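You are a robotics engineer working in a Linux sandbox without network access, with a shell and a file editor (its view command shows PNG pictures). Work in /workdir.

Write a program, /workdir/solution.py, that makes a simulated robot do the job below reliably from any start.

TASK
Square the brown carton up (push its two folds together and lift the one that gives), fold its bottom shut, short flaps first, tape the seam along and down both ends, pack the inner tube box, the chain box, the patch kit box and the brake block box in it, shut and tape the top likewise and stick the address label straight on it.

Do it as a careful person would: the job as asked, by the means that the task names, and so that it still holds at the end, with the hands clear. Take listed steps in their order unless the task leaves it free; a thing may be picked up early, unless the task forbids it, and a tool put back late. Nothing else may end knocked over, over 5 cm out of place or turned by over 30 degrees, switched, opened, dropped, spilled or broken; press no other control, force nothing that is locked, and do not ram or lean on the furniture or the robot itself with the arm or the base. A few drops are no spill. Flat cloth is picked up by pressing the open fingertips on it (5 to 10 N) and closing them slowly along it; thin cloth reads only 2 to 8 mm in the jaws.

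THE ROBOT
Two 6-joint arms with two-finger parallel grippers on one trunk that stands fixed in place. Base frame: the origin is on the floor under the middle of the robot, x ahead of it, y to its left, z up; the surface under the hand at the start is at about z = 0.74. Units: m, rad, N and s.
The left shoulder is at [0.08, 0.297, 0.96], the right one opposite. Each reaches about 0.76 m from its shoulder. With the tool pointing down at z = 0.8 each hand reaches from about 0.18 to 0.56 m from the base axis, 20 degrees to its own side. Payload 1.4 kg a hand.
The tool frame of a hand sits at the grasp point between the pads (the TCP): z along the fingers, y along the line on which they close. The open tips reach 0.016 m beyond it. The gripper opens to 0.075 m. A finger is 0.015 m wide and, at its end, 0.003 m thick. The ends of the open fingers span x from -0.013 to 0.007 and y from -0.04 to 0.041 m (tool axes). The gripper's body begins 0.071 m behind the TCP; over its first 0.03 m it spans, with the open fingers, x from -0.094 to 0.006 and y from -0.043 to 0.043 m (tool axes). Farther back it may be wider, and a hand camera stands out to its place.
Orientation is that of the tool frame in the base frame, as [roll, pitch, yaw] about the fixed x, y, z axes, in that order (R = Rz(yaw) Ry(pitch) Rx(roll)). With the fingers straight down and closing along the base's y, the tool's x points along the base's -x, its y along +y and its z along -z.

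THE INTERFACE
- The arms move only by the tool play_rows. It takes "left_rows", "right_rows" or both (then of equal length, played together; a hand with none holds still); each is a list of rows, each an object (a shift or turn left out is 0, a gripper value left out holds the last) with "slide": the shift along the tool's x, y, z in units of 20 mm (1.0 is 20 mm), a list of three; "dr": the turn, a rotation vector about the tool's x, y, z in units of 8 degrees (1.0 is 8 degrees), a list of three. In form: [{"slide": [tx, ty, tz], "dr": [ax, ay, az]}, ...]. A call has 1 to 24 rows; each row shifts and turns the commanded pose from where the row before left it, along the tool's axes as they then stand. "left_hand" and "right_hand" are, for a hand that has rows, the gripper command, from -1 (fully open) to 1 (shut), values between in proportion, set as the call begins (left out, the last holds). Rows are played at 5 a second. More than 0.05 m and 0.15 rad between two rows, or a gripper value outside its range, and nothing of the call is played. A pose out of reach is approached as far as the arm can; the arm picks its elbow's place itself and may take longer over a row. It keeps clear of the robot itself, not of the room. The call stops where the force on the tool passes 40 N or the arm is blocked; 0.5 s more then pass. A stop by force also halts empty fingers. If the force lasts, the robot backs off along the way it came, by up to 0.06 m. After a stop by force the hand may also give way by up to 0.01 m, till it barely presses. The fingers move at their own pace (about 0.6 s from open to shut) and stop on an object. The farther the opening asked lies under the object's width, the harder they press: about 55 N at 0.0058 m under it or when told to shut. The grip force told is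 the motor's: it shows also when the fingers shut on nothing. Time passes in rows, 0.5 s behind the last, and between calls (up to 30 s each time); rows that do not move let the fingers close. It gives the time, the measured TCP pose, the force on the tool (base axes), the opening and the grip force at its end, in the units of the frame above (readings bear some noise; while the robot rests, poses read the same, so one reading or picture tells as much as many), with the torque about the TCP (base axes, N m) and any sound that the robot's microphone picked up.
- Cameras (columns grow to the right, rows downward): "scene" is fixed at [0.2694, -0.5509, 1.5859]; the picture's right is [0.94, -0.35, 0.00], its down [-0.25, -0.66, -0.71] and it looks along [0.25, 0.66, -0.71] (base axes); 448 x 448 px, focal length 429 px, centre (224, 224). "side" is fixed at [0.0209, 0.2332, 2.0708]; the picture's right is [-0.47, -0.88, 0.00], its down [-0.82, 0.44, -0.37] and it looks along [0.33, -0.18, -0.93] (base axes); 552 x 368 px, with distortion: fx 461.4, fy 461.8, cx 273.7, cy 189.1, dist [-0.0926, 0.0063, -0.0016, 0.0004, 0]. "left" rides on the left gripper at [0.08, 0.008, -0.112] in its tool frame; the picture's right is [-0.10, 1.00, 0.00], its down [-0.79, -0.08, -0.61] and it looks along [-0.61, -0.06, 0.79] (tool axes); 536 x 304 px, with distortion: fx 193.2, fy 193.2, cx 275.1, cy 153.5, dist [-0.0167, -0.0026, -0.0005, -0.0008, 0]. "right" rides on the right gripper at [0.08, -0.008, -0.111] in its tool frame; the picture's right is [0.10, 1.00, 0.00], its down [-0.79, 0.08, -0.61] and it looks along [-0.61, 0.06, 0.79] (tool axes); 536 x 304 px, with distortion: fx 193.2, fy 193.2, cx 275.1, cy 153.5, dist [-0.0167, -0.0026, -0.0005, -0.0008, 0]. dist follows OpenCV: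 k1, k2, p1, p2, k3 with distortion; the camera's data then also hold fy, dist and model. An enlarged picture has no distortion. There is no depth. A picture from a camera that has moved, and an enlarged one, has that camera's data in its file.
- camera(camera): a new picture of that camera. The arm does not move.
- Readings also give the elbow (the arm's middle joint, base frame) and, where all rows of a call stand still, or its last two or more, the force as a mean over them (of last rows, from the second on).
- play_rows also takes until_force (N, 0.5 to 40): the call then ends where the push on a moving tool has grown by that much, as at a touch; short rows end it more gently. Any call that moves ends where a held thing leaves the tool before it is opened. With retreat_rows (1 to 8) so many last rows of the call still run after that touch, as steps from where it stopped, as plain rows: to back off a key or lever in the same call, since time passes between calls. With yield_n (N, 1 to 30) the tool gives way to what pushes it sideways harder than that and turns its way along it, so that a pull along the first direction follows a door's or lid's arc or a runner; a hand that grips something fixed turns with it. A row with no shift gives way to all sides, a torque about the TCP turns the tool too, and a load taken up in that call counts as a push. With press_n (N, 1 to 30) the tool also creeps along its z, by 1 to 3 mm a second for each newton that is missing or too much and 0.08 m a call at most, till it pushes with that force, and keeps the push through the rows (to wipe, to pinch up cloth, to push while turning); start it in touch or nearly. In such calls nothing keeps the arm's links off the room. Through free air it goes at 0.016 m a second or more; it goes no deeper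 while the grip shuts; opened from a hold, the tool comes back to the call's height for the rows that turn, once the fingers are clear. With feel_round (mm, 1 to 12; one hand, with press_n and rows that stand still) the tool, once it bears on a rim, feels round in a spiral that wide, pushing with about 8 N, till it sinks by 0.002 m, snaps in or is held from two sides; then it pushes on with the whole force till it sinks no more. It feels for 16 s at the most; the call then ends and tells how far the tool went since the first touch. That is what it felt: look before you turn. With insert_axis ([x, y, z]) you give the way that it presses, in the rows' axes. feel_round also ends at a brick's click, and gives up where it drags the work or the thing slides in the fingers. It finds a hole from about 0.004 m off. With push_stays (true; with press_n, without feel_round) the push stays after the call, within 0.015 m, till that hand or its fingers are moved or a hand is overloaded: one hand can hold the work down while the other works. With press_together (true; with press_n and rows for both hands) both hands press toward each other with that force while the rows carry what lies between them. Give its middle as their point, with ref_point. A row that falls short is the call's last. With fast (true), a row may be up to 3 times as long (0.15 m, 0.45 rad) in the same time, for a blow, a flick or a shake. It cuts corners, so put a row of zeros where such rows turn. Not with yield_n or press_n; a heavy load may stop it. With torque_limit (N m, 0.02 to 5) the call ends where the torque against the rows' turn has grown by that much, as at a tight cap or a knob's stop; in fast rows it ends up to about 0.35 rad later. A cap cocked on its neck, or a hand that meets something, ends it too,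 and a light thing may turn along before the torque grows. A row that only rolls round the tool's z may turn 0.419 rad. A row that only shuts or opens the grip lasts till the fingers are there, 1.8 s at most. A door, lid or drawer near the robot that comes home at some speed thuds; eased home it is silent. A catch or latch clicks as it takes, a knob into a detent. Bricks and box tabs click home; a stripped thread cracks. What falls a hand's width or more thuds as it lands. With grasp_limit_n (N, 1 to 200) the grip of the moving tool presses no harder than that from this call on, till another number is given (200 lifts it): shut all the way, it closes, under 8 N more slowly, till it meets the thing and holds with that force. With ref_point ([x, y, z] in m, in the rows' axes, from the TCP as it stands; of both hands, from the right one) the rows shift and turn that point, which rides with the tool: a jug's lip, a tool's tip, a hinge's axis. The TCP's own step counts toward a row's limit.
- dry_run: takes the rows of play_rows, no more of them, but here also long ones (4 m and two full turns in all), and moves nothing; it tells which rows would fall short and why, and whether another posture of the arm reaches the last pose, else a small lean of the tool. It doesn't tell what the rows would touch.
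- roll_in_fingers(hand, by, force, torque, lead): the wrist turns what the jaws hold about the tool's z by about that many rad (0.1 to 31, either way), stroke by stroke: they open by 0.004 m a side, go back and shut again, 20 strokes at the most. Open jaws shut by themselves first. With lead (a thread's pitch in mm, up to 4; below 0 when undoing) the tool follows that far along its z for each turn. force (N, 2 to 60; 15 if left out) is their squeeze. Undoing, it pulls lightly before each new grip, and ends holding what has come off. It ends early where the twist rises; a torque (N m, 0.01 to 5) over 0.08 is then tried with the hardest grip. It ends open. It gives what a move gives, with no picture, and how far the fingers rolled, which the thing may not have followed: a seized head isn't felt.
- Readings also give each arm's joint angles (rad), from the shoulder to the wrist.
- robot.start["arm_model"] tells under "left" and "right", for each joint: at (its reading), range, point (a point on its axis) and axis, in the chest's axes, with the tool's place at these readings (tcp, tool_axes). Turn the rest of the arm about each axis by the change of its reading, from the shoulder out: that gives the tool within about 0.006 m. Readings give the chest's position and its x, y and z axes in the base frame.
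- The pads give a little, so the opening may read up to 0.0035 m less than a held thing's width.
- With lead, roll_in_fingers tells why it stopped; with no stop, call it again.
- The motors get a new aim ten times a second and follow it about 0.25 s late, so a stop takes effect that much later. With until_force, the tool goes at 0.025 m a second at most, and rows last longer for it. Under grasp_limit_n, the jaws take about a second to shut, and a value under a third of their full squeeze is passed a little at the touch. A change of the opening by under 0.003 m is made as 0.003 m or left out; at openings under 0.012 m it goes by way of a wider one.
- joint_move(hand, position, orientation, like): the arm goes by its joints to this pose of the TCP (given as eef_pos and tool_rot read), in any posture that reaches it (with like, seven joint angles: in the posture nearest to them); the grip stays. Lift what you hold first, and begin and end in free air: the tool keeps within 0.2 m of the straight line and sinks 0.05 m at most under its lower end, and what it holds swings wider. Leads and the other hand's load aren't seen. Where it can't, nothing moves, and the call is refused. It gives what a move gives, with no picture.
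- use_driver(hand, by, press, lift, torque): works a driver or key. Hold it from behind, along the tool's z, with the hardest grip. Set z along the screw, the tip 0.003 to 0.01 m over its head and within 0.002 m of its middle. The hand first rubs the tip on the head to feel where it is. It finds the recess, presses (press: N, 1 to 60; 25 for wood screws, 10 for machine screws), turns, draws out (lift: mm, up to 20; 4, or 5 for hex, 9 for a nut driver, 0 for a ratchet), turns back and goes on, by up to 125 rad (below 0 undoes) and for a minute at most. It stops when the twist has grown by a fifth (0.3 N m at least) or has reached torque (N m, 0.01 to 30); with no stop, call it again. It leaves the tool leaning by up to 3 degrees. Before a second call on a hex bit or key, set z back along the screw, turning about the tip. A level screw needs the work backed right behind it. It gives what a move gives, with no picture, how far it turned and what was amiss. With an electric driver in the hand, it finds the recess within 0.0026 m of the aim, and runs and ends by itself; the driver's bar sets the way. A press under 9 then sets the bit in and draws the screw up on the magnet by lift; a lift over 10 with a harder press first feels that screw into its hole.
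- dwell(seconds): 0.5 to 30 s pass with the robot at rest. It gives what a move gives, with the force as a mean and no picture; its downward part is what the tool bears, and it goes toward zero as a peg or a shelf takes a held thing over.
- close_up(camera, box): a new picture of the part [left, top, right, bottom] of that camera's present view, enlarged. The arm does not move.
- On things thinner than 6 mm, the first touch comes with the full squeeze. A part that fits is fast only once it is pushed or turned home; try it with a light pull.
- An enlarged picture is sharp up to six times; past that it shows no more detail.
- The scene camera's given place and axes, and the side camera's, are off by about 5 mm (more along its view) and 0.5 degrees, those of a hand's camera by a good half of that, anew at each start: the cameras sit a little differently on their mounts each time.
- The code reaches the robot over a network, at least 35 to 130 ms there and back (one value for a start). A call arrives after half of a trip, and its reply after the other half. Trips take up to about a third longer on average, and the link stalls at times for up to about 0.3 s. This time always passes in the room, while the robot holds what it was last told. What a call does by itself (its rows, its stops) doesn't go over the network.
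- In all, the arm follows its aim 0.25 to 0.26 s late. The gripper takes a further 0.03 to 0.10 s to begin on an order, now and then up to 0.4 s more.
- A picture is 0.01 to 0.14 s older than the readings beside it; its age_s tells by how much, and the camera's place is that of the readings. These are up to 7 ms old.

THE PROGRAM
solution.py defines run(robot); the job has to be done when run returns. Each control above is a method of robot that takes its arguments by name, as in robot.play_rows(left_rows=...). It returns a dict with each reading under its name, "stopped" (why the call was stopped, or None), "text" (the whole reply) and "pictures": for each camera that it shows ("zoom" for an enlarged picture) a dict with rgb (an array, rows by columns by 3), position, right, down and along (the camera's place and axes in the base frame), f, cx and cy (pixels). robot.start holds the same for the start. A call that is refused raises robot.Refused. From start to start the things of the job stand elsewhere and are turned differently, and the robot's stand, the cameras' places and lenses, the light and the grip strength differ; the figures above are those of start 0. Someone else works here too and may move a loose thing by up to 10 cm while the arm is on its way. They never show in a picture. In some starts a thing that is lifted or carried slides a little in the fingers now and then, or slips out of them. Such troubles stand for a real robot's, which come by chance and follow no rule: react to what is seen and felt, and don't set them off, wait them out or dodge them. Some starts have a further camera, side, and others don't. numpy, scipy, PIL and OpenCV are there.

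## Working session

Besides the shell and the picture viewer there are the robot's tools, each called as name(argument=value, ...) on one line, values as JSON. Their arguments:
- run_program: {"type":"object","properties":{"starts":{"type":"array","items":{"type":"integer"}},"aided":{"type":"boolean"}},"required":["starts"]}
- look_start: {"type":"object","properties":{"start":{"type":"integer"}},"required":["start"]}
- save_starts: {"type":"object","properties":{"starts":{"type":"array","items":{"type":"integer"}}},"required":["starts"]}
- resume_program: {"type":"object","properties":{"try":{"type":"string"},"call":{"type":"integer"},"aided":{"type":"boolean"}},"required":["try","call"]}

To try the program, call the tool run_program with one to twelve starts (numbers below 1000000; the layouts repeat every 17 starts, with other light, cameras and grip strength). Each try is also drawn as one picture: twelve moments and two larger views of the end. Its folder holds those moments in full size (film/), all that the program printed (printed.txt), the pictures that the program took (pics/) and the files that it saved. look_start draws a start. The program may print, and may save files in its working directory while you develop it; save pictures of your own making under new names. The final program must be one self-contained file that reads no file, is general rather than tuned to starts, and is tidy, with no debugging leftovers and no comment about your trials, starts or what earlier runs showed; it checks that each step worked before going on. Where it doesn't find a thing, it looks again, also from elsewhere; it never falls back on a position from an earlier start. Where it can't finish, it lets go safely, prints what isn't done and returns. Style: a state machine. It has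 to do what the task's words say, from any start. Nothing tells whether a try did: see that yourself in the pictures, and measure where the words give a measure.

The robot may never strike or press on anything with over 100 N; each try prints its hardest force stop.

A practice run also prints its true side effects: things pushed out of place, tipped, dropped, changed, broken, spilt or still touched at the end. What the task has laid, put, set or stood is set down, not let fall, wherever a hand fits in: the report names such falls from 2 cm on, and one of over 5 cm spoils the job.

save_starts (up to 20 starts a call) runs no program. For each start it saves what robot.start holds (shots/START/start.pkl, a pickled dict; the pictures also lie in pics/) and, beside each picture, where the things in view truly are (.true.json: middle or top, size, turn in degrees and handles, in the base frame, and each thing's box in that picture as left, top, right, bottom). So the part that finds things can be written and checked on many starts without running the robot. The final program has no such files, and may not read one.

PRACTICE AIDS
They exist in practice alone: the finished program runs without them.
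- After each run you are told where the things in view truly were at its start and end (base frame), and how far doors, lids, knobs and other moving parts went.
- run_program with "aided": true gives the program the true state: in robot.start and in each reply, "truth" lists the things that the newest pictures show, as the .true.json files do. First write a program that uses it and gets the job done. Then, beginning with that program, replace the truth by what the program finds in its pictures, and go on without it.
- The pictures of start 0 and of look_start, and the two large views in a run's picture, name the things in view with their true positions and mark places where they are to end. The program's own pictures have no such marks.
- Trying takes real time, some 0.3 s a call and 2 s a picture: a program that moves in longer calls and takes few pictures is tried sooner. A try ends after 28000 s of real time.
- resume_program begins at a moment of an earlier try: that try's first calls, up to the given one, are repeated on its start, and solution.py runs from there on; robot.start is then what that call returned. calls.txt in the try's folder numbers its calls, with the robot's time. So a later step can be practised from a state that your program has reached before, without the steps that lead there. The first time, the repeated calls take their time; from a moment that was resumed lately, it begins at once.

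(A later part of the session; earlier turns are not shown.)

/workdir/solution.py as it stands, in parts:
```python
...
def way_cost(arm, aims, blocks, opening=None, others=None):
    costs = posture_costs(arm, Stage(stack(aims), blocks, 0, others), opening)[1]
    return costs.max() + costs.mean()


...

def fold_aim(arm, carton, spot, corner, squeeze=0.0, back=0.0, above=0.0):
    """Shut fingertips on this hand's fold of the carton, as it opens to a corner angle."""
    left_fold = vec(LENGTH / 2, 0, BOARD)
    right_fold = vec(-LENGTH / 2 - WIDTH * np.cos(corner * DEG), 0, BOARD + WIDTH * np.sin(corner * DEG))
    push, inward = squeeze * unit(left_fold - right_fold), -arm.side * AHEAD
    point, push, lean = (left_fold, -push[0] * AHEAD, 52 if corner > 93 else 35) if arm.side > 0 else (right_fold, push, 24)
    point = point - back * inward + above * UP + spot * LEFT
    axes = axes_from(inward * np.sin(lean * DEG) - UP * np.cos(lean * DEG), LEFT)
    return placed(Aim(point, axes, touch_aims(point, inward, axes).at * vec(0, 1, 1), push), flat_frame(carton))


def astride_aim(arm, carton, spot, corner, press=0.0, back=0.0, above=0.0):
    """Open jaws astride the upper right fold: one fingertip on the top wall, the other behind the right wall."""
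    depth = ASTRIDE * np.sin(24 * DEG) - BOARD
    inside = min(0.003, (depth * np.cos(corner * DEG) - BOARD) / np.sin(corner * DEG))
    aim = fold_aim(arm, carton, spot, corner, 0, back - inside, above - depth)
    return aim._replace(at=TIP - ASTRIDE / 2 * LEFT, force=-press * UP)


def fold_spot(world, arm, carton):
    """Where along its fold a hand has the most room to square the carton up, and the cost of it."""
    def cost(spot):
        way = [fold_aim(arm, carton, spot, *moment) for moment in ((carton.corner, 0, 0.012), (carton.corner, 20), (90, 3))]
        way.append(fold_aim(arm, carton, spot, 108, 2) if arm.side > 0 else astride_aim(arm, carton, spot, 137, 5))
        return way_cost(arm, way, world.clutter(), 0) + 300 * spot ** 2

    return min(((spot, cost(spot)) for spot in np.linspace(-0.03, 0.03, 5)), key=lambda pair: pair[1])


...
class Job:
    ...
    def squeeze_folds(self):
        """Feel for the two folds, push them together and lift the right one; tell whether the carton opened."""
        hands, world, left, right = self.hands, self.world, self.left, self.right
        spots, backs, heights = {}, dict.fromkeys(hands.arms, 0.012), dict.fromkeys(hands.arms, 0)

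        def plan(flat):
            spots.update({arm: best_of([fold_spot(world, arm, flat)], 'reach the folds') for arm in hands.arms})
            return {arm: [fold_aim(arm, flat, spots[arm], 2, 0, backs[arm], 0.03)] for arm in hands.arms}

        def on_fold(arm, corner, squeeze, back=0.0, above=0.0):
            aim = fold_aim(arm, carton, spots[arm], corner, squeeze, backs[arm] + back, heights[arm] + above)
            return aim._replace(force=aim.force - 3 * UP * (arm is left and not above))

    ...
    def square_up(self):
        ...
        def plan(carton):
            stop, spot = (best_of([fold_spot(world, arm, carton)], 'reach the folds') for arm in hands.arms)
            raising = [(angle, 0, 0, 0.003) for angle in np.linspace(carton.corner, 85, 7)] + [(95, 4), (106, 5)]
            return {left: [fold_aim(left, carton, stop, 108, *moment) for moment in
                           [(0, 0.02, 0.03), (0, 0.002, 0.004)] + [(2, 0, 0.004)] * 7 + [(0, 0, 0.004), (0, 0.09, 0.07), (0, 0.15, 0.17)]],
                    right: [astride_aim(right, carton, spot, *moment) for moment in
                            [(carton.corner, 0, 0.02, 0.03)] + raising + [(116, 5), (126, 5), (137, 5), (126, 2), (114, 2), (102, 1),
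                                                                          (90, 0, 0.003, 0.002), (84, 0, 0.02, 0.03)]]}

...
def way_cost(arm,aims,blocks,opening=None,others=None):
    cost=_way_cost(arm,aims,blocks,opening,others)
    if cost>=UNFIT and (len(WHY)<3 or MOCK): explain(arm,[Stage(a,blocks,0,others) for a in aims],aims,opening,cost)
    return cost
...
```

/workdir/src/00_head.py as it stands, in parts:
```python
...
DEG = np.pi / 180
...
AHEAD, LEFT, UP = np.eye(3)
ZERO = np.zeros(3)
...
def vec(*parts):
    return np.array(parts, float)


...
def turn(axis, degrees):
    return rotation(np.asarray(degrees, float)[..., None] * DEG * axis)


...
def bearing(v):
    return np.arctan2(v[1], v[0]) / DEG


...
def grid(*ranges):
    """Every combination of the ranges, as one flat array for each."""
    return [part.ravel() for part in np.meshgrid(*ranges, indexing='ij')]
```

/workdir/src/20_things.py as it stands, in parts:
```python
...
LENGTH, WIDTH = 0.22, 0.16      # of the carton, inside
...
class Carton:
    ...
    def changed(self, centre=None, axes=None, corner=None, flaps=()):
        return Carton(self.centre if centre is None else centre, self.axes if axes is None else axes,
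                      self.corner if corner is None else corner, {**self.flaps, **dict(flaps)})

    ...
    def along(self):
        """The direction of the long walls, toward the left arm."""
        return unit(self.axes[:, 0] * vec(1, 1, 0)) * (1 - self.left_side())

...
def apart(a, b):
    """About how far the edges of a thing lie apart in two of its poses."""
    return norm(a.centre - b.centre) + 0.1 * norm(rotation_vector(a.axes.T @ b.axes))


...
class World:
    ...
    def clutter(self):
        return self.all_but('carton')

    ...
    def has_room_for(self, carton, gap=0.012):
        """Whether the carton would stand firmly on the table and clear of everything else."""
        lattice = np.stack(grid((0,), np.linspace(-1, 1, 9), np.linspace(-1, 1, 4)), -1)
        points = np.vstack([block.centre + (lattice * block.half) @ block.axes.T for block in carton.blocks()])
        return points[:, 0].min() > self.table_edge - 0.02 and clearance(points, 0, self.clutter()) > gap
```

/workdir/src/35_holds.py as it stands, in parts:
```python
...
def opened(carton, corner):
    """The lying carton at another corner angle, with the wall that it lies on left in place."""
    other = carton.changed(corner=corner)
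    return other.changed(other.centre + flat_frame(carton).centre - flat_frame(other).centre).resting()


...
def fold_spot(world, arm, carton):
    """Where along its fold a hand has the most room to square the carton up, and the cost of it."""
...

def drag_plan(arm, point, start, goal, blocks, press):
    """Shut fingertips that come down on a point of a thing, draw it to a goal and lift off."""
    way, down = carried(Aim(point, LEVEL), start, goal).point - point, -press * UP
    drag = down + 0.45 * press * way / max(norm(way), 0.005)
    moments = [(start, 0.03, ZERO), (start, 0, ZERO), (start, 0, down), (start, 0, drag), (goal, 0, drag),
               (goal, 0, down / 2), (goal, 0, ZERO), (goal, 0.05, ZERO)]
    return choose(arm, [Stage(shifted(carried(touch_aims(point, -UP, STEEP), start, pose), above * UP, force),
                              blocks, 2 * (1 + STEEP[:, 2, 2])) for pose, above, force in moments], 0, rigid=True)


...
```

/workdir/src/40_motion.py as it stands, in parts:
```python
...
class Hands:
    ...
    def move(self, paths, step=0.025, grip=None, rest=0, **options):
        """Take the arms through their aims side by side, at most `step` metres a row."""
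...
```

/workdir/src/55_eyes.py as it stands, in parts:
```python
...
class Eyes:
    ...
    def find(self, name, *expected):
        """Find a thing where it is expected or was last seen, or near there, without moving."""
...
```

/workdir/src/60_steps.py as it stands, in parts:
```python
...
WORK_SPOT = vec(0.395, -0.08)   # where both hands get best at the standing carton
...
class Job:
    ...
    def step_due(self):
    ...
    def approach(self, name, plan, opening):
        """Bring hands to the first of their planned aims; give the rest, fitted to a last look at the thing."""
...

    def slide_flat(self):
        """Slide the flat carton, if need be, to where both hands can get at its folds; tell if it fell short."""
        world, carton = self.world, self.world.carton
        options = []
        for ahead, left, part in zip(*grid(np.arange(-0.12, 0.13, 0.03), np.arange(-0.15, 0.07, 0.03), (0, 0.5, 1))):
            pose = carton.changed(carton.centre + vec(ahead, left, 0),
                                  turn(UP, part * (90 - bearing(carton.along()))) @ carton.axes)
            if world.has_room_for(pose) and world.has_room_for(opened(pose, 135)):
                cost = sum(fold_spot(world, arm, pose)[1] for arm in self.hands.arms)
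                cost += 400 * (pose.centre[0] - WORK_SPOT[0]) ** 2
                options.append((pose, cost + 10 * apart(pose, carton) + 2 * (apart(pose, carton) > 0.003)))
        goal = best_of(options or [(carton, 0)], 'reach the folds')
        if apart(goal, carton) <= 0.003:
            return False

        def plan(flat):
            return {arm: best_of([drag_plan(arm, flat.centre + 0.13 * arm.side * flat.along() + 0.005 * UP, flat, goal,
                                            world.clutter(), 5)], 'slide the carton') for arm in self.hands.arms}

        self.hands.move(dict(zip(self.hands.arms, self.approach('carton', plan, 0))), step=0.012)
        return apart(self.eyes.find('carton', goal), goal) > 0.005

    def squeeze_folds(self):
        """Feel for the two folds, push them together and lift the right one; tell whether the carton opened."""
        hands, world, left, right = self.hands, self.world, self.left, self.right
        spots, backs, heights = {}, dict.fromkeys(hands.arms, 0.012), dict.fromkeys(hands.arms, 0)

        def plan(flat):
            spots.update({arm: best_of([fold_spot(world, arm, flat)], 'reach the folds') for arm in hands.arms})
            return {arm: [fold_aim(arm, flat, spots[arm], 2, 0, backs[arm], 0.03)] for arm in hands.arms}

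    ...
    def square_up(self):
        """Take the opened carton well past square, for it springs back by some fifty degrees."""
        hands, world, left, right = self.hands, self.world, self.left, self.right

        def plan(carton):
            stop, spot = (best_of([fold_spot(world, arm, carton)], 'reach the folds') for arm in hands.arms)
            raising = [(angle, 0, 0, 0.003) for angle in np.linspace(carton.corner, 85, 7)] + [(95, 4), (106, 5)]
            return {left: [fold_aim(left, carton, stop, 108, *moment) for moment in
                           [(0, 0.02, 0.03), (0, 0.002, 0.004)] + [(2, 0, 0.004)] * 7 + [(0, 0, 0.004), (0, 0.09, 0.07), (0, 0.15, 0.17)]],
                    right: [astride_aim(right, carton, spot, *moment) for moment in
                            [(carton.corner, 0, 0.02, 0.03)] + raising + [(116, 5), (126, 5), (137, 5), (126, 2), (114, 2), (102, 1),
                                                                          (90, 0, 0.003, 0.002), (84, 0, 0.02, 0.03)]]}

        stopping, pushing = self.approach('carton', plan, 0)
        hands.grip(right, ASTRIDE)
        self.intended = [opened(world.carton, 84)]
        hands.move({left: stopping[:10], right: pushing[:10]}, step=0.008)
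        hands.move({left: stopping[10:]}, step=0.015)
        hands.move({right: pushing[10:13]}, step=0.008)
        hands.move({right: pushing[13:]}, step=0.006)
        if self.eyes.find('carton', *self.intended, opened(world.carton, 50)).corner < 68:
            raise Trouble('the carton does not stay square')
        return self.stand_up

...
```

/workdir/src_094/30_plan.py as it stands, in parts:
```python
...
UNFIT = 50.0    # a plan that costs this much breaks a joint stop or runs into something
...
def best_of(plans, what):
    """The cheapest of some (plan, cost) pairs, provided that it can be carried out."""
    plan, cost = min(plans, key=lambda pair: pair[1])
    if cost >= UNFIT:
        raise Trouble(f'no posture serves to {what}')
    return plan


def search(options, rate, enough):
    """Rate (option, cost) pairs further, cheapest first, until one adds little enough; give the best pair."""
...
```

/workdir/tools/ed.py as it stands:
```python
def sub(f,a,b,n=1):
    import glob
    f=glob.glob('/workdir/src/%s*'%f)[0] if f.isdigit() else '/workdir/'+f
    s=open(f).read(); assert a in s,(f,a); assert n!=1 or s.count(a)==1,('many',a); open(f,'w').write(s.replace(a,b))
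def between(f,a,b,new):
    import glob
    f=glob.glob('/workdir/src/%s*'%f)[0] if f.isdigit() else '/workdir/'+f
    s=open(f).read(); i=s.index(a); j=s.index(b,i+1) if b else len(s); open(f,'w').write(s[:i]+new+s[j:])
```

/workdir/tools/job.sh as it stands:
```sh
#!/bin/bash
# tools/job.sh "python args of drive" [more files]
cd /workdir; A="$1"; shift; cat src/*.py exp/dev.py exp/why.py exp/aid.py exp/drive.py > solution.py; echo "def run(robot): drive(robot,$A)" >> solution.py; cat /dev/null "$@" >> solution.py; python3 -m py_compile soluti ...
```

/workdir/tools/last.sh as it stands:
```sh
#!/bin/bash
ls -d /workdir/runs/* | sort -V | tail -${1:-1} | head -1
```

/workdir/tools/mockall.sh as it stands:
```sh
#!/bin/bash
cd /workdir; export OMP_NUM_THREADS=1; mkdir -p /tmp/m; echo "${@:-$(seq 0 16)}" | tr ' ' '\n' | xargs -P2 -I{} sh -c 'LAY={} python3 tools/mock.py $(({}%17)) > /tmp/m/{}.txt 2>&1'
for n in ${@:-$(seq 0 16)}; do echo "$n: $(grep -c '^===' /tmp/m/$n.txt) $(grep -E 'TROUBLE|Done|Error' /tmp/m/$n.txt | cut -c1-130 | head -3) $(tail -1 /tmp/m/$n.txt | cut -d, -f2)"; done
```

```bash
cd /workdir/tools; python3 - <<'EOF'
from ed import *
between('60',"    def slide_flat(self):","    def squeeze_folds",'''    def slide_flat(self):
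        """Press the carton flat and slide it, if need be, to where both hands get at its folds; tell if it fell short."""
        world, arms, carton = self.world, self.hands.arms, self.world.carton
        options = []
        for ahead, left, part in zip(*grid(np.arange(-0.12, 0.13, 0.03), np.arange(-0.18, 0.1, 0.03), (0, 0.5, 1))):
            pose = carton.changed(carton.centre + vec(ahead, left, 0),
                                  turn(UP, part * (90 - bearing(carton.along()))) @ carton.axes)
            way = apart(pose, carton)
            options.append((pose, 400 * (pose.centre[0] - WORK_SPOT[0]) ** 2 + 10 * way + 2 * (way > 0.003)))
        goal = best_of([search(options, lambda pose: (pose, squaring_cost(world, arms, pose, 0.02)), 0)], 'reach the folds')
        if apart(goal, carton) <= 0.003:
            return False

        def plan(lying):
            flat, rise = opened(lying, 2), WIDTH * np.sin(lying.corner * DEG)
            return {arm: best_of([drag_plan(arm, flat.centre + 0.13 * arm.side * flat.along() + 0.005 * UP, flat, opened(goal, 2),
                                            world.clutter(), 5, rise * (0.75 - arm.side / 4))], 'slide the carton') for arm in arms}

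        self.hands.move(dict(zip(arms, self.approach('carton', plan, 0))), step=0.012)
        return apart(self.eyes.find('carton', goal), goal) > 0.005

''')
sub('60',"""        stopping, pushing = self.approach""","""        if squaring_cost(world, hands.arms, world.carton, 0) >= UNFIT:
            self.slide_flat()
            return self.step_due()
        stopping, pushing = self.approach""")
sub('35',"def drag_plan(arm, point, start, goal, blocks, press):",'''def squaring_cost(world, arms, carton, creep):
    """The cost of squaring the carton up where it lies, if it creeps this far to the left while it is opened."""
    crept = carton.changed(carton.centre + creep * carton.along())
    if not (world.has_room_for(carton) and world.has_room_for(opened(crept, 135))):
        return UNFIT
    return fold_spot(world, arms[0], crept)[1] + fold_spot(world, arms[1], carton)[1]


def drag_plan(arm, point, start, goal, blocks, press, rise=0.0):''')
sub('35',"moments = [(start, 0.03, ZERO),","moments = [(start, rise + 0.03, ZERO),")
sub('35',"(goal, 0.05, ZERO)]","(goal, rise + 0.05, ZERO)]")
EOF
cd ..; cat src/30_plan.py
```

```text
# ---------------------------------------------------------------- posture planning

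def clearance(centres, radii, blocks, others=None):
    """The least gap, less each block's margin, from a stack of sphere sets to blocks and other spheres."""
    least = np.full(centres.shape[:-2], 1.0)
    flat = centres.reshape(-1, 3).astype(np.float32)
    for block in blocks:
        outside = np.abs((flat - np.float32(block.centre)) @ np.float32(block.axes)) - np.float32(block.half)
        x, y, z = outside.T
        gap = np.sqrt(np.maximum(x, 0) ** 2 + np.maximum(y, 0) ** 2 + np.maximum(z, 0) ** 2)
        gap += np.minimum(np.maximum(np.maximum(x, y), z), 0)
        least = np.minimum(least, (gap.reshape(centres.shape[:-1]) - radii).min(-1) - block.margin)
    if others is not None:
        places, sizes = np.float32(others[0]), np.float32(others[1])
        square = dot(flat, flat)[:, None] - 2 * flat @ places.T + dot(places, places)
        gap = (np.sqrt(np.maximum(square, 0)) - sizes).min(-1)
        least = np.minimum(least, (gap.reshape(centres.shape[:-1]) - radii).min(-1))
    return least


def room_of(arm, q, command, blocks, others, opening=None):
    """An arm's clearance as it truly stands, and as the robot reckons it from its commands."""
    true, radii = arm.spheres(q, opening)
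    told = arm.spheres(command, opening)[0] - arm.shift
    return np.minimum(clearance(true, radii, blocks, others and (others.true, others.radii + 0.01)),
                      clearance(told, radii, TRUNK, others and (others.told, others.radii + 0.015)))


def all_attitudes():
    """Tool frames spread over every direction from straight down to a little over level."""
    frames = []
    for lean in range(0, 106, 15):
        count = max(1, round(24 * np.sin(lean * DEG)))
        toward, roll = grid(np.arange(count) * 360 / count, np.arange(0, 360, 20))
        frames.append(turn(UP, toward) @ turn(LEFT, -lean) @ turn(UP, roll) @ DOWN)
    return np.concatenate(frames)


ATTITUDES = all_attitudes()
STEEP = ATTITUDES[ATTITUDES[:, 2, 2] < -0.85]
UNFIT = 50.0    # a plan that costs this much breaks a joint stop or runs into something

Sweep = namedtuple('Sweep', 'true told radii')
Stage = namedtuple('Stage', 'aims blocks cost others', defaults=(0.0, None))
Stage.__doc__ = 'One waypoint: a stack of aims to choose from, the obstacles then, and a cost for each aim.'


def touch_aims(point, direction, attitudes=ATTITUDES, force=0.0):
    """Aims that put the leading corner of the shut fingertips on a point, pushing along a direction."""
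    corner = TIP_CORNERS[np.argmax(direction @ attitudes @ TIP_CORNERS.T, -1)]
    return Aim(point, attitudes, corner, force * direction)


def placed(aims, frame):
    """Aims that are given in a thing's own frame, in the base frame."""
    return Aim(frame.centre + aims.point @ frame.axes.T, frame.axes @ aims.axes, aims.at, aims.force @ frame.axes.T)


def carried(aim, old, new):
    """An aim that has gone along with a thing from its old pose to its new one."""
    return placed(Aim((aim.point - old.centre) @ old.axes, old.axes.T @ aim.axes, aim.at, aim.force @ old.axes), new)


def pick(aims, index):
    count = max(len(aims.axes) if aims.axes.ndim == 3 else 1, len(np.atleast_2d(aims.point)))
    return Aim(*(np.broadcast_to(part, (count,) + shape)[index]
                 for part, shape in zip(aims, ((3,), (3, 3), (3,), (3,)))))


def stack(aims):
    return Aim(*map(np.array, zip(*aims)))


def sweep_of(arm, q, command, opening=None):
    (true, radii), (told, _) = arm.spheres(q, opening), arm.spheres(command, opening)
    return Sweep(true.reshape(-1, 3), told.reshape(-1, 3) - arm.shift, np.resize(radii, true.size // 3))


def swept(arm, aims, opening=None):
    """The spheres of an arm at all these aims together."""
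    return sweep_of(arm, arm.solve(stack(aims)), arm.command_for(stack(aims)), opening)


def posture_costs(arm, stage, opening=None):
    """The joints for each aim of a stage, and a cost that grows near stops and obstacles."""
    q, command = np.atleast_2d(arm.solve(stage.aims), arm.command_for(stage.aims))
    slack = joint_slack(command)
    cost = 15 * np.maximum(0.3 - slack, 0) ** 2 + UNFIT * (slack < 0.03) + stage.cost
    worth = np.argsort(cost)[:max(20, np.sum(cost < UNFIT))]
    gap = np.full(len(q), -0.05)
    gap[worth] = room_of(arm, q[worth], command[worth], stage.blocks, stage.others, opening)
    return q, cost + 4000 * np.maximum(0.015 - gap, 0) ** 2 + UNFIT * (gap < 0)


def way_cost(arm, aims, blocks, opening=None, others=None):
    costs = posture_costs(arm, Stage(stack(aims), blocks, 0, others), opening)[1]
    return costs.max() + costs.mean()


def choose(arm, stages, opening=None, rigid=False):
    """The cheapest smooth run of aims, one from each stage (if rigid, the same one), and its cost."""
    solved = [posture_costs(arm, stage, opening) for stage in stages]
    if rigid:
        costs = np.array(np.broadcast_arrays(*(cost for _, cost in solved)))
        total = costs.max(0) + costs.mean(0)
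        return [pick(stage.aims, total.argmin()) for stage in stages], total.min()
    kept = [np.argsort(cost)[:400] for _, cost in solved]
    total, came_from = solved[0][1][kept[0]], []
    for i in range(1, len(stages)):
        before, after = solved[i - 1][0][kept[i - 1]], solved[i][0][kept[i]]
        change = dot(before, before)[:, None] - 2 * before @ after.T + dot(after, after)
        options = total[:, None] + 3 * change + 6 * change ** 2
        came_from.append(options.argmin(0))
        total = options.min(0) + solved[i][1][kept[i]]
    route = [total.argmin()]
    for links in came_from[::-1]:
        route.insert(0, links[route[0]])
    return [pick(stage.aims, keep[i]) for stage, keep, i in zip(stages, kept, route)], total.min()


def best_of(plans, what):
    """The cheapest of some (plan, cost) pairs, provided that it can be carried out."""
    plan, cost = min(plans, key=lambda pair: pair[1])
    if cost >= UNFIT:
        raise Trouble(f'no posture serves to {what}')
    return plan


def search(options, rate, enough):
    """Rate (option, cost) pairs further, cheapest first, until one adds little enough; give the best pair."""
    best = (None, np.inf)
    for option, cost in sorted(options, key=lambda pair: pair[1])[:30]:
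        if best[1] <= cost + enough or best[0] and cost >= UNFIT:
            break
        plan, more = rate(option)
        best = min(best, (plan, cost + more), key=lambda pair: pair[1])
    return best


def find_route(arm, start, goal, blocks, others):
    """Joint vectors that lead through free air from one posture to another."""
    def room(q):
        return room_of(arm, q, q - arm.offset, blocks, others)

    def free(a, b, count=13):
        """Whether the straight way in joint space keeps its distance; less will do near an end that has less."""
        a, b = np.broadcast_arrays(a, b)
        part = np.linspace(0, 1, count)
        gaps = room(a[..., None, :] + (b - a)[..., None, :] * part[:, None])
        span = norm((b - a) * LEVERS)[..., None]
        needed = [np.maximum(gap + 0.06 * away, np.minimum(gap + 0.3 * away, 0.004)) - 0.002
                  for gap, away in ((gaps[..., :1], span * part), (gaps[..., -1:], span * (1 - part)))]
        return np.all(gaps >= np.minimum(0.012, np.minimum(*needed)), -1)

    def routes():
        yield [goal]
        random = np.random.default_rng(0)
        for spread in (0.03, 0.07, 0.14, 0.22):
            stops = start + (goal - start) * random.beta(0.6, 0.6, (500, 1)) + random.normal(0, spread, (500, 6)) / LEVERS
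            stops = stops[joint_slack(arm.reading_for(stops)) > 0.1]
            stops = stops[(room(stops) > 0.02) & (stops[:, 1:4].sum(1) > 0.3)][:150]
            stops = stops[np.argsort(norm((stops - start) * LEVERS) + norm((stops - goal) * LEVERS))]
            from_start, to_goal = free(start, stops), free(stops, goal)
            yield from ([stop, goal] for stop in stops[from_start & to_goal])
            for first in stops[from_start][:12]:
                yield from ([first, second, goal] for second in stops[to_goal][:25][free(first, stops[to_goal][:25])][:3])

    for route in routes():
        if all(free(a, b, 3 + int(norm((b - a) * LEVERS) / 0.003)) for a, b in zip([start] + route, route)):
            return route
    raise Trouble(f'the {arm.name} arm has no free way')
```

```bash
cd /workdir/tools; python3 - <<'EOF'
from ed import *
sub('30',"def search(options, rate, enough):","def search(options, rate, enough, most=30):")
sub('30',"pair[1])[:30]:","pair[1])[:most]:")
sub('60',"squaring_cost(world, arms, pose, 0.02)), 0)]","squaring_cost(world, arms, pose, 0.02)), 0, None)]")
EOF
cd ..; tools/job.sh "'/workdir/runs/100_start100/state130.pkl',until='fold_short_flaps',troubles=1,hybrid=True"
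```

```text
(no output)
```

resume_program(try="100_start100", call=130, aided=true)

```text
start 100: the program ran to its end; ended at 539 s after 148 calls; force stops 0; side effects: none; picture: runs/102_start100/film.png
truly, at the start (base frame, m): brown carton middle [0.5, -0.09, 0.742], turned -90.0 degrees; inner tube box middle [0.452, 0.116, 0.761], turned 168.0 degrees; brown carton inside top [0.455, -0.09, 0.823], turned -90.0 degrees; chain box middle [0.586, 0.09, 0.755], turned 106.0 degrees; patch kit box middle [0.56, 0.218, 0.752], turned -93.0 degrees; brake block box middle [0.494, 0.295, 0.755], turned 16.0 degrees; address label middle [0.675, 0.14, 0.815], turned -90.0 degrees; brown carton left bottom flap middle [0.413, -0.06, 0.748], turned to 0.0 degrees (shut 90.0, open 0.0); brown carton front bottom flap middle [0.409, -0.09, 0.742], turned to 0.0 degrees (shut 90.0, open 0.0); brown carton back bottom flap middle [0.409, -0.25, 0.751], turned to 0.0 degrees (shut 90.0, open 0.0); brown carton left wall middle [0.5, -0.06, 0.748], turned to 2.0 degrees (shut 90.0, open 0.0); brown carton right bottom flap middle [0.413, -0.28, 0.745], turned to -0.0 degrees (shut 90.0, open 0.0); brown carton back wall middle [0.5, -0.25, 0.751], turned to 178.0 degrees (shut 90.0, open 0.0); brown carton right wall middle [0.5, -0.28, 0.745], turned to 2.0 degrees (shut 90.0, open 0.0); brown carton left top flap middle [0.587, -0.06, 0.748], turned to 0.0 degrees (shut 90.0, open 0.0); brown carton front top flap middle [0.591, -0.09, 0.742], turned to 0.0 degrees (shut 90.0, open 0.0)
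truly, at the end (base frame, m): brown carton middle [0.333, -0.077, 0.871], turned -93.0 degrees; inner tube box middle [0.452, 0.116, 0.761], turned 168.0 degrees; brown carton inside top [0.415, -0.081, 0.916], turned -93.0 degrees; chain box middle [0.586, 0.09, 0.755], turned 106.0 degrees; patch kit box middle [0.56, 0.218, 0.752], turned -93.0 degrees; brake block box middle [0.494, 0.295, 0.755], turned 16.0 degrees; address label middle [0.675, 0.14, 0.815], turned -90.0 degrees; brown carton right bottom flap middle [0.408, -0.192, 0.959], turned to -0.6 degrees (shut 90.0, open 0.0); brown carton front bottom flap middle [0.333, -0.077, 0.963], turned to 0.1 degrees (shut 90.0, open 0.0); brown carton right wall middle [0.408, -0.192, 0.871], turned to 90.7 degrees (shut 90.0, open 0.0); brown carton back bottom flap middle [0.497, -0.084, 0.963], turned to 0.1 degrees (shut 90.0, open 0.0); brown carton left bottom flap middle [0.422, 0.032, 0.959], turned to -1.1 degrees (shut 90.0, open 0.0); brown carton right top flap middle [0.408, -0.192, 0.784], turned to 0.0 degrees (shut 90.0, open 0.0); brown carton back wall middle [0.497, -0.084, 0.871], turned to 89.3 degrees (shut 90.0, open 0.0); door middle [-0.099, 0.472, 0.999], turned to 0.0 degrees (shut 0.0, open 100.0); brown carton left wall middle [0.422, 0.031, 0.871], turned to 90.7 degrees (shut 90.0, open 0.0)
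truly, parts that move: brown carton left bottom flap turns from 90 (shut) to 0 (open) degrees: 0 at the start, -5.3 to 5.3 on the way, -1.1 at the end; brown carton front bottom flap turns from 90 (shut) to 0 (open) degrees: 0 at the start, 0 to 0.1 on the way, 0.1 at the end; brown carton back bottom flap turns from 90 (shut) to 0 (open) degrees: 0 at the start, 0 to 0.1 on the way, 0.1 at the end; brown carton left wall turns from 90 (shut) to 0 (open) degrees: 2 at the start, 2 to 135 on the way, 90.7 at the end; brown carton right bottom flap turns from 90 (shut) to 0 (open) degrees: -0 at the start, -0.7 to 3.2 on the way, -0.6 at the end; brown carton back wall turns from 90 (shut) to 0 (open) degrees: 178 at the start, 45 to 178 on the way, 89.3 at the end; brown carton right wall turns from 90 (shut) to 0 (open) degrees: 2 at the start, 2 to 135 on the way, 90.7 at the end; brown carton left top flap turns from 90 (shut) to 0 (open) degrees: 0 at the start, 0 to 0 on the way, 0 at the end
true_up: a move was cut short: out of reach
```

```bash
cd /workdir; cut -c1-170 $(tools/last.sh)/log.txt; tools/job.sh "'/workdir/runs/094_start103/state270.pkl',until='lay_on_side',troubles=3,hybrid=True"
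```

```text
=== #130 take_stock t=251 cpu=1 
#151 take_stock carton 0.445 -0.200 0.785 u89 z-0.00 th31  | off 2 lslr 20.87/0.12 1s -7 +2 -1 yaw-0.6 th-0  <<<<8
#151 take_stock gun [ 0.473 -0.586  0.769] 28 | off 4 lslr 4.47/0.00 0s  
#151 take_stock inner tube box [0.447 0.12  0.761] -13 | off 1 lslr 2.95/0.01 0s -5 +4 +0 yaw-1.4 <<<<9
#151 take_stock chain box [0.579 0.092 0.755] -75 | off 4 lslr 3.52/0.22 1s -7 +2 +0 yaw-0.6 <<<<8
#151 take_stock patch kit box [0.555 0.221 0.752] -93 | off 3 lslr 1.75/0.28 1s -5 +3 +0 yaw-0.1 
#151 take_stock brake block box [0.49  0.303 0.755] 24 | off 14 lslr 0.89/0.30 1s -4 +8 +0 yaw+8.0 <<<<21
=== #151 square_up t=310 cpu=5 
#158 slide_flat carton 0.445 -0.200 0.784 u88 z-0.00 th31  | off 1 slr 7.25/0.04 0s -7 +0 -0 yaw-0.6 th-0  <<<<8
#163 slide_flat carton 0.447 -0.260 0.748 u88 z0.00 th3  | off 28 slr 7.65/0.19 1s -12 +1 +9 yaw-1.1 th+7  <<<<17
=== #163 open_up t=333 cpu=8 
#171 squeeze_folds carton 0.447 -0.260 0.748 u88 z-0.00 th3  | off 9 slr 6.17/0.09 0s -10 +1 +1 yaw-0.5 th+1  <<<<11
   felt 21.8
#198 squeeze_folds carton 0.446 -0.239 0.770 u81 z0.00 th19  | off 25 slr 5.97/0.19 4s -10 -1 +4 yaw-0.4 th+3  <<<<11
#204 squeeze_folds carton 0.455 -0.236 0.781 u84 z0.00 th28  | off 16 slr 6.24/0.07 0s -9 +1 +0 yaw+0.0 th+1  <<<<9
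=== #204 square_up t=386 cpu=14 
#212 square_up carton 0.455 -0.236 0.782 u84 z0.00 th28  | off 2 slr 6.22/0.09 0s -9 +0 +1 yaw-0.5 th+1  <<<<9
#222 square_up carton 0.462 -0.187 0.823 u84 z0.00 th79  | off 14 slr 8.30/0.07 1s -7 -0 -0 yaw-0.1 th-0 B2+5 
=== #222 stand_up t=418 cpu=15 
#231 carry carton 0.462 -0.187 0.823 u84 z0.00 th79  | off 3 slr 7.65/0.12 0s -7 +0 +0 yaw-1.0 th-1 B0-3 B2+6 <<<<8
#238 carry carton 0.407 -0.079 0.871 u92 z-1.00 th77 T3=-3 | off 3 slr 7.62/0.09 1s -6 +1 -1 yaw-0.1 th-0 B2+3 T3+4 B3+3 
=== #238 true_up t=452 cpu=20 
#250 true_up carton 0.407 -0.079 0.871 u92 z-1.00 th77 T1=2 | off 2 slr 3.51/0.05 0s -4 +1 -1 yaw-0.3 th-0 T1+3 
   #255 None ["right hand out of reach, approached as far as the arm can: row 1 (row 1: the arm can't take that pose from this posture; short by 0.0 m and 0.052 rad)"]
PRINT true_up: a move was cut short: out of reach
TROUBLE a move was cut short: out of reach #257 ['true_up:2192', 'move:1202']
l [0.439 0.028 0.989] err [0 0 0] dq [-0.  0.  0. -0.  0. -0.] F [-0.1  0.   0.1] w 0.0246
r [ 0.419 -0.187  0.986] err [0 0 0] dq [0. 0. 0. 0. 0. 0.] F [0. 0. 0.] w 0.0246
=== #257 take_stock t=487 cpu=23 
#278 take_stock carton 0.415 -0.081 0.871 u87 z-1.00 th91 T1=5 | off 16 lslr 20.24/0.40 1s -5 +2 -1 yaw-0.2 th-0 T1-3 B3+3 
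#278 take_stock gun [ 0.472 -0.59   0.769] 26 | off 7 lslr 2.68/0.03 0s  
#278 take_stock inner tube box [0.448 0.117 0.761] -13 | off 3 lslr 1.65/0.01 0s -4 +1 +0 yaw-1.1 
#278 take_stock chain box [0.581 0.091 0.755] -74 | off 4 lslr 1.82/0.11 1s -5 +1 +0 yaw-0.2 
#278 take_stock patch kit box [0.559 0.22  0.752] -92 | off 6 lslr 0.86/0.16 1s -1 +2 +0 yaw+0.7 
#278 take_stock brake block box [0.487 0.299 0.755] 16 | off 9 lslr 1.32/0.22 1s -7 +4 +0 yaw-0.4 <<<<9
=== end #278
```

resume_program(try="094_start103", call=270, aided=true)

```text
start 103: the program ran to its end; ended at 917 s after 215 calls; force stops 0; side effects: none; picture: runs/103_start103/film.png
truly, at the start (base frame, m): brown carton middle [0.352, -0.032, 0.742], turned -91.0 degrees; inner tube box middle [0.38, 0.218, 0.761], turned 26.0 degrees; brown carton inside top [0.307, -0.031, 0.823], turned -91.0 degrees; chain box middle [0.356, 0.404, 0.755], turned 135.0 degrees; patch kit box middle [0.491, 0.152, 0.752], turned -108.0 degrees; brake block box middle [0.466, 0.344, 0.755], turned -97.0 degrees; address label middle [0.599, 0.276, 0.815], turned -95.0 degrees; brown carton left bottom flap middle [0.265, 0.0, 0.748], turned to 0.0 degrees (shut 90.0, open 0.0); brown carton front bottom flap middle [0.26, -0.03, 0.742], turned to 0.0 degrees (shut 90.0, open 0.0); brown carton left wall middle [0.352, -0.002, 0.748], turned to 2.0 degrees (shut 90.0, open 0.0); brown carton back bottom flap middle [0.257, -0.19, 0.751], turned to 0.0 degrees (shut 90.0, open 0.0); brown carton left top flap middle [0.44, -0.004, 0.748], turned to 0.0 degrees (shut 90.0, open 0.0); brown carton back wall middle [0.348, -0.192, 0.751], turned to 178.0 degrees (shut 90.0, open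 0.0); brown carton front top flap middle [0.443, -0.034, 0.742], turned to 0.0 degrees (shut 90.0, open 0.0); brown carton right bottom flap middle [0.26, -0.22, 0.745], turned to -0.0 degrees (shut 90.0, open 0.0); brown carton right wall middle [0.348, -0.222, 0.745], turned to 2.0 degrees (shut 90.0, open 0.0)
truly, at the end (base frame, m): brown carton middle [0.326, -0.078, 0.871], turned -94.0 degrees; inner tube box middle [0.38, 0.218, 0.761], turned 26.0 degrees; brown carton inside top [0.408, -0.084, 0.916], turned -94.0 degrees; chain box middle [0.356, 0.404, 0.755], turned 135.0 degrees; patch kit box middle [0.491, 0.152, 0.752], turned -108.0 degrees; brake block box middle [0.466, 0.344, 0.755], turned -97.0 degrees; address label middle [0.599, 0.276, 0.815], turned -95.0 degrees; brown carton right bottom flap middle [0.403, -0.158, 0.918], turned to 90.0 degrees (shut 90.0, open 0.0); brown carton right wall middle [0.399, -0.198, 0.871], turned to 88.2 degrees (shut 90.0, open 0.0); brown carton front bottom flap middle [0.367, -0.081, 0.922], turned to 90.3 degrees (shut 90.0, open 0.0); brown carton back bottom flap middle [0.449, -0.092, 0.922], turned to 90.2 degrees (shut 90.0, open 0.0); brown carton left bottom flap middle [0.412, -0.016, 0.918], turned to 90.0 degrees (shut 90.0, open 0.0); brown carton back wall middle [0.489, -0.096, 0.871], turned to 91.8 degrees (shut 90.0, open 0.0); brown carton right top flap middle [0.399, -0.199, 0.784], turned to -0.7 degrees (shut 90.0, open 0.0); brown carton left wall middle [0.417, 0.025, 0.871], turned to 88.2 degrees (shut 90.0, open 0.0)
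truly, parts that move: brown carton left bottom flap turns from 90 (shut) to 0 (open) degrees: 0 at the start, 0 to 115.9 on the way, 90 at the end; brown carton front bottom flap turns from 90 (shut) to 0 (open) degrees: 0 at the start, -18.7 to 90.3 on the way, 90.3 at the end; brown carton left wall turns from 90 (shut) to 0 (open) degrees: 2 at the start, 2 to 135 on the way, 88.2 at the end; brown carton back bottom flap turns from 90 (shut) to 0 (open) degrees: 0 at the start, -14.2 to 90.3 on the way, 90.2 at the end; brown carton left top flap turns from 90 (shut) to 0 (open) degrees: 0 at the start, 0 to 0.2 on the way, 0.1 at the end; brown carton back wall turns from 90 (shut) to 0 (open) degrees: 178 at the start, 45 to 178 on the way, 91.8 at the end; brown carton front top flap turns from 90 (shut) to 0 (open) degrees: 0 at the start, -5.4 to 4 on the way, -0.5 at the end; brown carton right bottom flap turns from 90 (shut) to 0 (open) degrees: -0 at the start, -0 to 114.3 on the way, 90 at the end
tape: a move was cut short: stopped in row 6 (right hand): the held thing left the tool; the commanded pose is now the measured one
tape: the gun has turned in the fingers
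tape: a move was cut short: stopped in row 12 (right hand): the held thing left the tool; the commanded pose is now the measured one
```

```bash
cd /workdir; cut -c1-170 $(tools/last.sh)/log.txt
```

```text
=== #270 tape t=521 cpu=1 
#277 take_gun gun [ 0.386 -0.502  0.769] 27 | off 5 slr 0.62/0.02 1s -5 -3 +0 yaw+0.5 
   #281 stopped in row 6 (right hand): the held thing left the tool; the commanded pose is now the measured one []
PRINT tape: a move was cut short: stopped in row 6 (right hand): the held thing left the tool; the commanded pose is now the measured one
TROUBLE a move was cut short: stopped in row 6 (right hand): the held thing left the tool; the commanded pose is now the measured one #283 ['tape:2291', 'move:1202']
l [ 0.398 -0.007  0.939] err [0 0 0] dq [0. 0. 0. 0. 0. 0.] F [0. 0. 0.] w 0.0452
r [ 0.34  -0.543  0.848] err [0 0 0] dq [0. 0. 0. 0. 0. 0.] F [-0.8 -0.8 -2.4] w 0.0000
=== #283 retrieve_gun t=542 cpu=4 
#298 retrieve_gun gun [ 0.385 -0.519  0.769] 27 | off 21 rsrs 4.93/0.42 1s  
=== #298 tape t=584 cpu=6 
#307 take_gun gun [ 0.382 -0.519  0.769] 26 | off 5 slr 0.74/0.02 1s -4 -2 +0 yaw+0.6 
#319 tape carton 0.410 -0.084 0.871 u86 z-1.00 th88 B0=90 T1=6 B1=90 T2=-3 B2=90 T3=-5 B3=90 | off 4 sl 3.62/0.13 1s +3 +4 -1 yaw+0.2 th+1 T0-10 T2-3 <<<<10
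#322 held gun slid [ 0.  0. -4.] [-0.4  6.3 -0.7] -12 +3 -0 yaw-43.9 tilt-10.9 | -1 +3 +1 yaw-12.4 tilt-4.7 |
PRINT tape: the gun has turned in the fingers
TROUBLE the gun has turned in the fingers #322 ['tape:2294']
l [ 0.396 -0.008  0.914] err [-8  4 -9] dq [-0.1  1.4  0.7  4.3  4.6  0.8] F [  0.4   1.3 -11.7] w 0.0449
r [ 0.399 -0.228  0.877] err [1 0 0] dq [ 0.1  0.1 -0.3 -3.5  1.1 -0.3] F [ 2.6  0.2 -1.4] w 0.0218
=== #322 retrieve_gun t=618 cpu=10 
#329 held gun slid [-1. -1. -4.] [ 0.4 -1.7  1.1] -2 -3 +2 yaw-1.2 tilt-4.2 | -1 -2 +1 yaw-0.0 tilt-4.0 |
#339 put_down gun [ 0.382 -0.522  0.769] 26 | off 5 slr 0.58/0.02 1s -5 -3 +0 yaw+0.4 
#352 retrieve_gun gun [ 0.385 -0.521  0.769] 26 | off 3 rsrs 5.64/0.19 1s  
#360 take_gun gun [ 0.383 -0.521  0.769] 26 | off 2 slr 2.14/0.02 0s -4 -1 +0 yaw-0.0 
#367 held gun slid [ 2. -1. -3.] [-0.1 -2.7 -0.5] -3 +1 +1 yaw+0.1 tilt+0.3 | -2 +2 -5 yaw-0.3 tilt+2.6 |
#376 put_down gun [ 0.382 -0.505  0.769] 26 | off 9 slr 2.06/0.01 0s -5 -1 +0 yaw+0.3 
=== #376 tape t=710 cpu=19 
#386 take_gun gun [ 0.381 -0.506  0.769] 27 | off 3 slr 0.60/0.02 1s -5 -2 +0 yaw+1.4 
   #393 stopped in row 12 (right hand): the held thing left the tool; the commanded pose is now the measured one []
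PRINT tape: a move was cut short: stopped in row 12 (right hand): the held thing left the tool; the commanded pose is now the measured one
TROUBLE a move was cut short: stopped in row 12 (right hand): the held thing left the tool; the commanded pose is now the measured one #395 ['tape:2292', 'approach:1900',
l [ 0.398 -0.007  0.939] err [0 0 0] dq [-0.  -0.1  0.1 -0.2  0.1 -0.1] F [ 0.1 -0.1 -0.1] w 0.0449
r [ 0.41  -0.496  0.874] err [0 0 0] dq [0. 0. 0. 0. 0. 0.] F [-0.3 -1.  -2.1] w 0.0000
=== #395 retrieve_gun t=743 cpu=22 
#409 retrieve_gun gun [ 0.428 -0.484  0.769] 54 | off 68 rsrs 6.87/0.06 1s  
=== #409 tape t=782 cpu=24 
#418 take_gun gun [ 0.43  -0.485  0.769] 56 | off 4 slr 1.22/0.08 0s -2 -2 +0 yaw+0.5 
#431 tape carton 0.409 -0.085 0.871 u85 z-1.00 th88 B0=90 T1=6 B1=90 T2=-5 B2=90 T3=-5 B3=90 | off 2 sl 3.58/0.12 0s +2 +4 -1 yaw+0.4 th+1 T0-10 <<<<10
#434 held gun slid [-6.  2. -4.] [0.1 5.4 0.3] -6 +0 +1 yaw-30.7 tilt-5.9 | +5 -4 -3 yaw-4.6 tilt-0.6 |
   #436 None ['heard: rip']
   roll #436 [-0.126 -0.02  79.     4.     0.   ] [-130.    1.  -19.]
   roll #437 [-0.126 -0.003 79.     2.5    0.   ] [-123.   -3.    5.]
   #438 None ['heard: rip']
   roll #438 [-0.121  0.003 79.     2.5    0.   ] [-103.   -4.    9.]
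   #439 None ['heard: rip, rip']
   roll #439 [-0.015  0.012 92.     1.    -4.5  ] [-12.   3.   6.]
=== #439 tape_far_end t=824 cpu=27 
#443 tape_far_end carton 0.404 -0.085 0.871 u85 z-1.00 th88 T0=-10 B0=90 T1=6 B1=90 B2=90 T3=-5 B3=90 | off 6 sl 2.93/0.03 0s +3 +1 -1 yaw-0.1 th+1 T3+3 
   #444 None ['heard: rip, rip, rip']
   #445 None ['heard: rip, rip']
   roll #445 [ 0.085  0.012 25.     0.5   -4.   ] [84.  1. 14.]
#453 tape_far_end carton 0.403 -0.084 0.871 u86 z-1.00 th88 T0=-10 B0=90 T1=6 B1=90 T2=-2 B2=90 B3=90 | off 1 sl 3.68/0.06 0s +3 -0 -1 yaw-0.4 th-0  
   #455 None ['heard: rip']
   roll #455 [ 0.122  0.008 25.     0.    -1.   ] [126.   1.   3.]
   roll #456 [ 0.126 -0.005 25.     0.     0.   ] [127.   2.  -4.]
   #457 None ['heard: rip']
   roll #457 [ 0.126 -0.06  31.     0.     0.   ] [128.   2. -59.]
   #460 None ['heard: snap']
#464 held gun slid [ 4. -4.  2.] [-0.1  0.2 -0.7] -5 +3 -3 yaw+0.6 tilt+0.1 | -3 -3 -1 yaw-0.1 tilt+0.3 |
#474 put_down gun [ 0.429 -0.487  0.769] 56 | off 2 sr 1.42/0.07 0s -2 -2 +0 yaw+0.8 
=== #474 check_tape t=894 cpu=30 
#479 check_tape carton 0.403 -0.085 0.871 u85 z-1.00 th88 T0=-10 B0=90 T1=6 B1=90 B2=90 B3=90 | off 2 slr 3.86/0.06 0s +2 -0 -1 yaw+0.2 th-0  
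=== end #485
```

```bash
cd /workdir/tools; python3 - <<'EOF'
from ed import *
between('35',"def fold_spot(","def drag_plan(",'''def fold_spot(world, arms, carton, creep=0.0):
    """Where along the folds the hands have most room, if the carton creeps so far to the left as it opens; and the cost."""
    crept = carton.changed(carton.centre + creep * carton.along())

    def cost(arm, pose, spot):
        way = [fold_aim(arm, pose, spot, *moment) for moment in ((pose.corner, 0, 0.012), (pose.corner, 20), (90, 3))]
        way.append(fold_aim(arm, pose, spot, 108, 2) if arm.side > 0 else astride_aim(arm, pose, spot, 137, 5))
        return way_cost(arm, way, world.clutter(), 0) + 300 * spot ** 2

    if not (world.has_room_for(carton, creep / 2) and world.has_room_for(opened(crept, 135), creep / 2)):
        return None, UNFIT
    return min(((spot, cost(arms[0], crept, spot) + cost(arms[1], carton, spot)) for spot in np.linspace(-0.03, 0.03, 5)),
               key=lambda pair: pair[1])


''')
sub('60',"squaring_cost(world, arms, pose, 0.02))","fold_spot(world, arms, pose, 0.02)[1])")
sub('60',"squaring_cost(world, hands.arms, world.carton, 0) >=","fold_spot(world, hands.arms, world.carton)[1] >=")
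sub('60',"spots, backs, heights = {}, dict","spot, backs, heights = None, dict")
sub('60',"""            spots.update({arm: best_of([fold_spot(world, arm, flat)], 'reach the folds') for arm in hands.arms})
""","""            nonlocal spot
            spot = best_of([fold_spot(world, hands.arms, flat)], 'reach the folds')
""")
sub('60',"flat, spots[arm],","flat, spot,")
sub('60',"carton, spots[arm],","carton, spot,")
sub('60',"stop, spot = (best_of([fold_spot(world, arm, carton)], 'reach the folds') for arm in hands.arms)","spot = best_of([fold_spot(world, hands.arms, carton)], 'reach the folds')")
sub('60',"fold_aim(left, carton, stop,","fold_aim(left, carton, spot,")
EOF
cd ..; tools/job.sh "None,troubles=0"; cp solution.py /tmp/sol_mock.py; grep -n "import solution\|from solution" tools/mock.py; (tools/mockall.sh > /tmp/mockall.txt 2>&1 &)
```

```text
3:import solution as S
4:from solution import *
```

```bash
cd /workdir; sleep 570; cat /tmp/mockall.txt; ls -la /tmp/m | tail -3
```

```text
-rw-r--r-- 1 agent agent 2915 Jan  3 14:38 7.txt
-rw-r--r-- 1 agent agent 3087 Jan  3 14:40 8.txt
-rw-r--r-- 1 agent agent 2744 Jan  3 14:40 9.txt
```

```bash
cd /workdir; while pgrep -f tools/mock.py >/dev/null; do sleep 5; done; sleep 1; cat /tmp/mockall.txt
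```

```text
0: 34 PRINT Done.  cpu 114.1
1: 32 PRINT Done.  cpu 99.3
2: 32 PRINT Done.  cpu 99.3
3: 10 TROUBLE no posture serves to tape the seam #142 ['tape:2293', 'taping_slope:2281', 'best_of:594']  cpu 27.9
4: 34 PRINT Done.  cpu 107.6
5: 30 PRINT Done.  cpu 75.2
6: 32 PRINT Done.  cpu 97.1
7: 33 PRINT Done.  cpu 81.8
8: 35 PRINT Done.  cpu 111.0
9: 31 PRINT Done.  cpu 86.6
10: 31 PRINT Done.  cpu 88.0
11: 33 PRINT Done.  cpu 98.4
12: 31 PRINT Done.  cpu 88.9
13: 31 PRINT Done.  cpu 103.7
14: 32 PRINT Done.  cpu 85.9
15: 4 TROUBLE no posture serves to reach the folds #22 ['open_up:2084', 'slide_flat:2032', 'best_of:594']  cpu 13.2
16: 33 PRINT Done.  cpu 79.8
```

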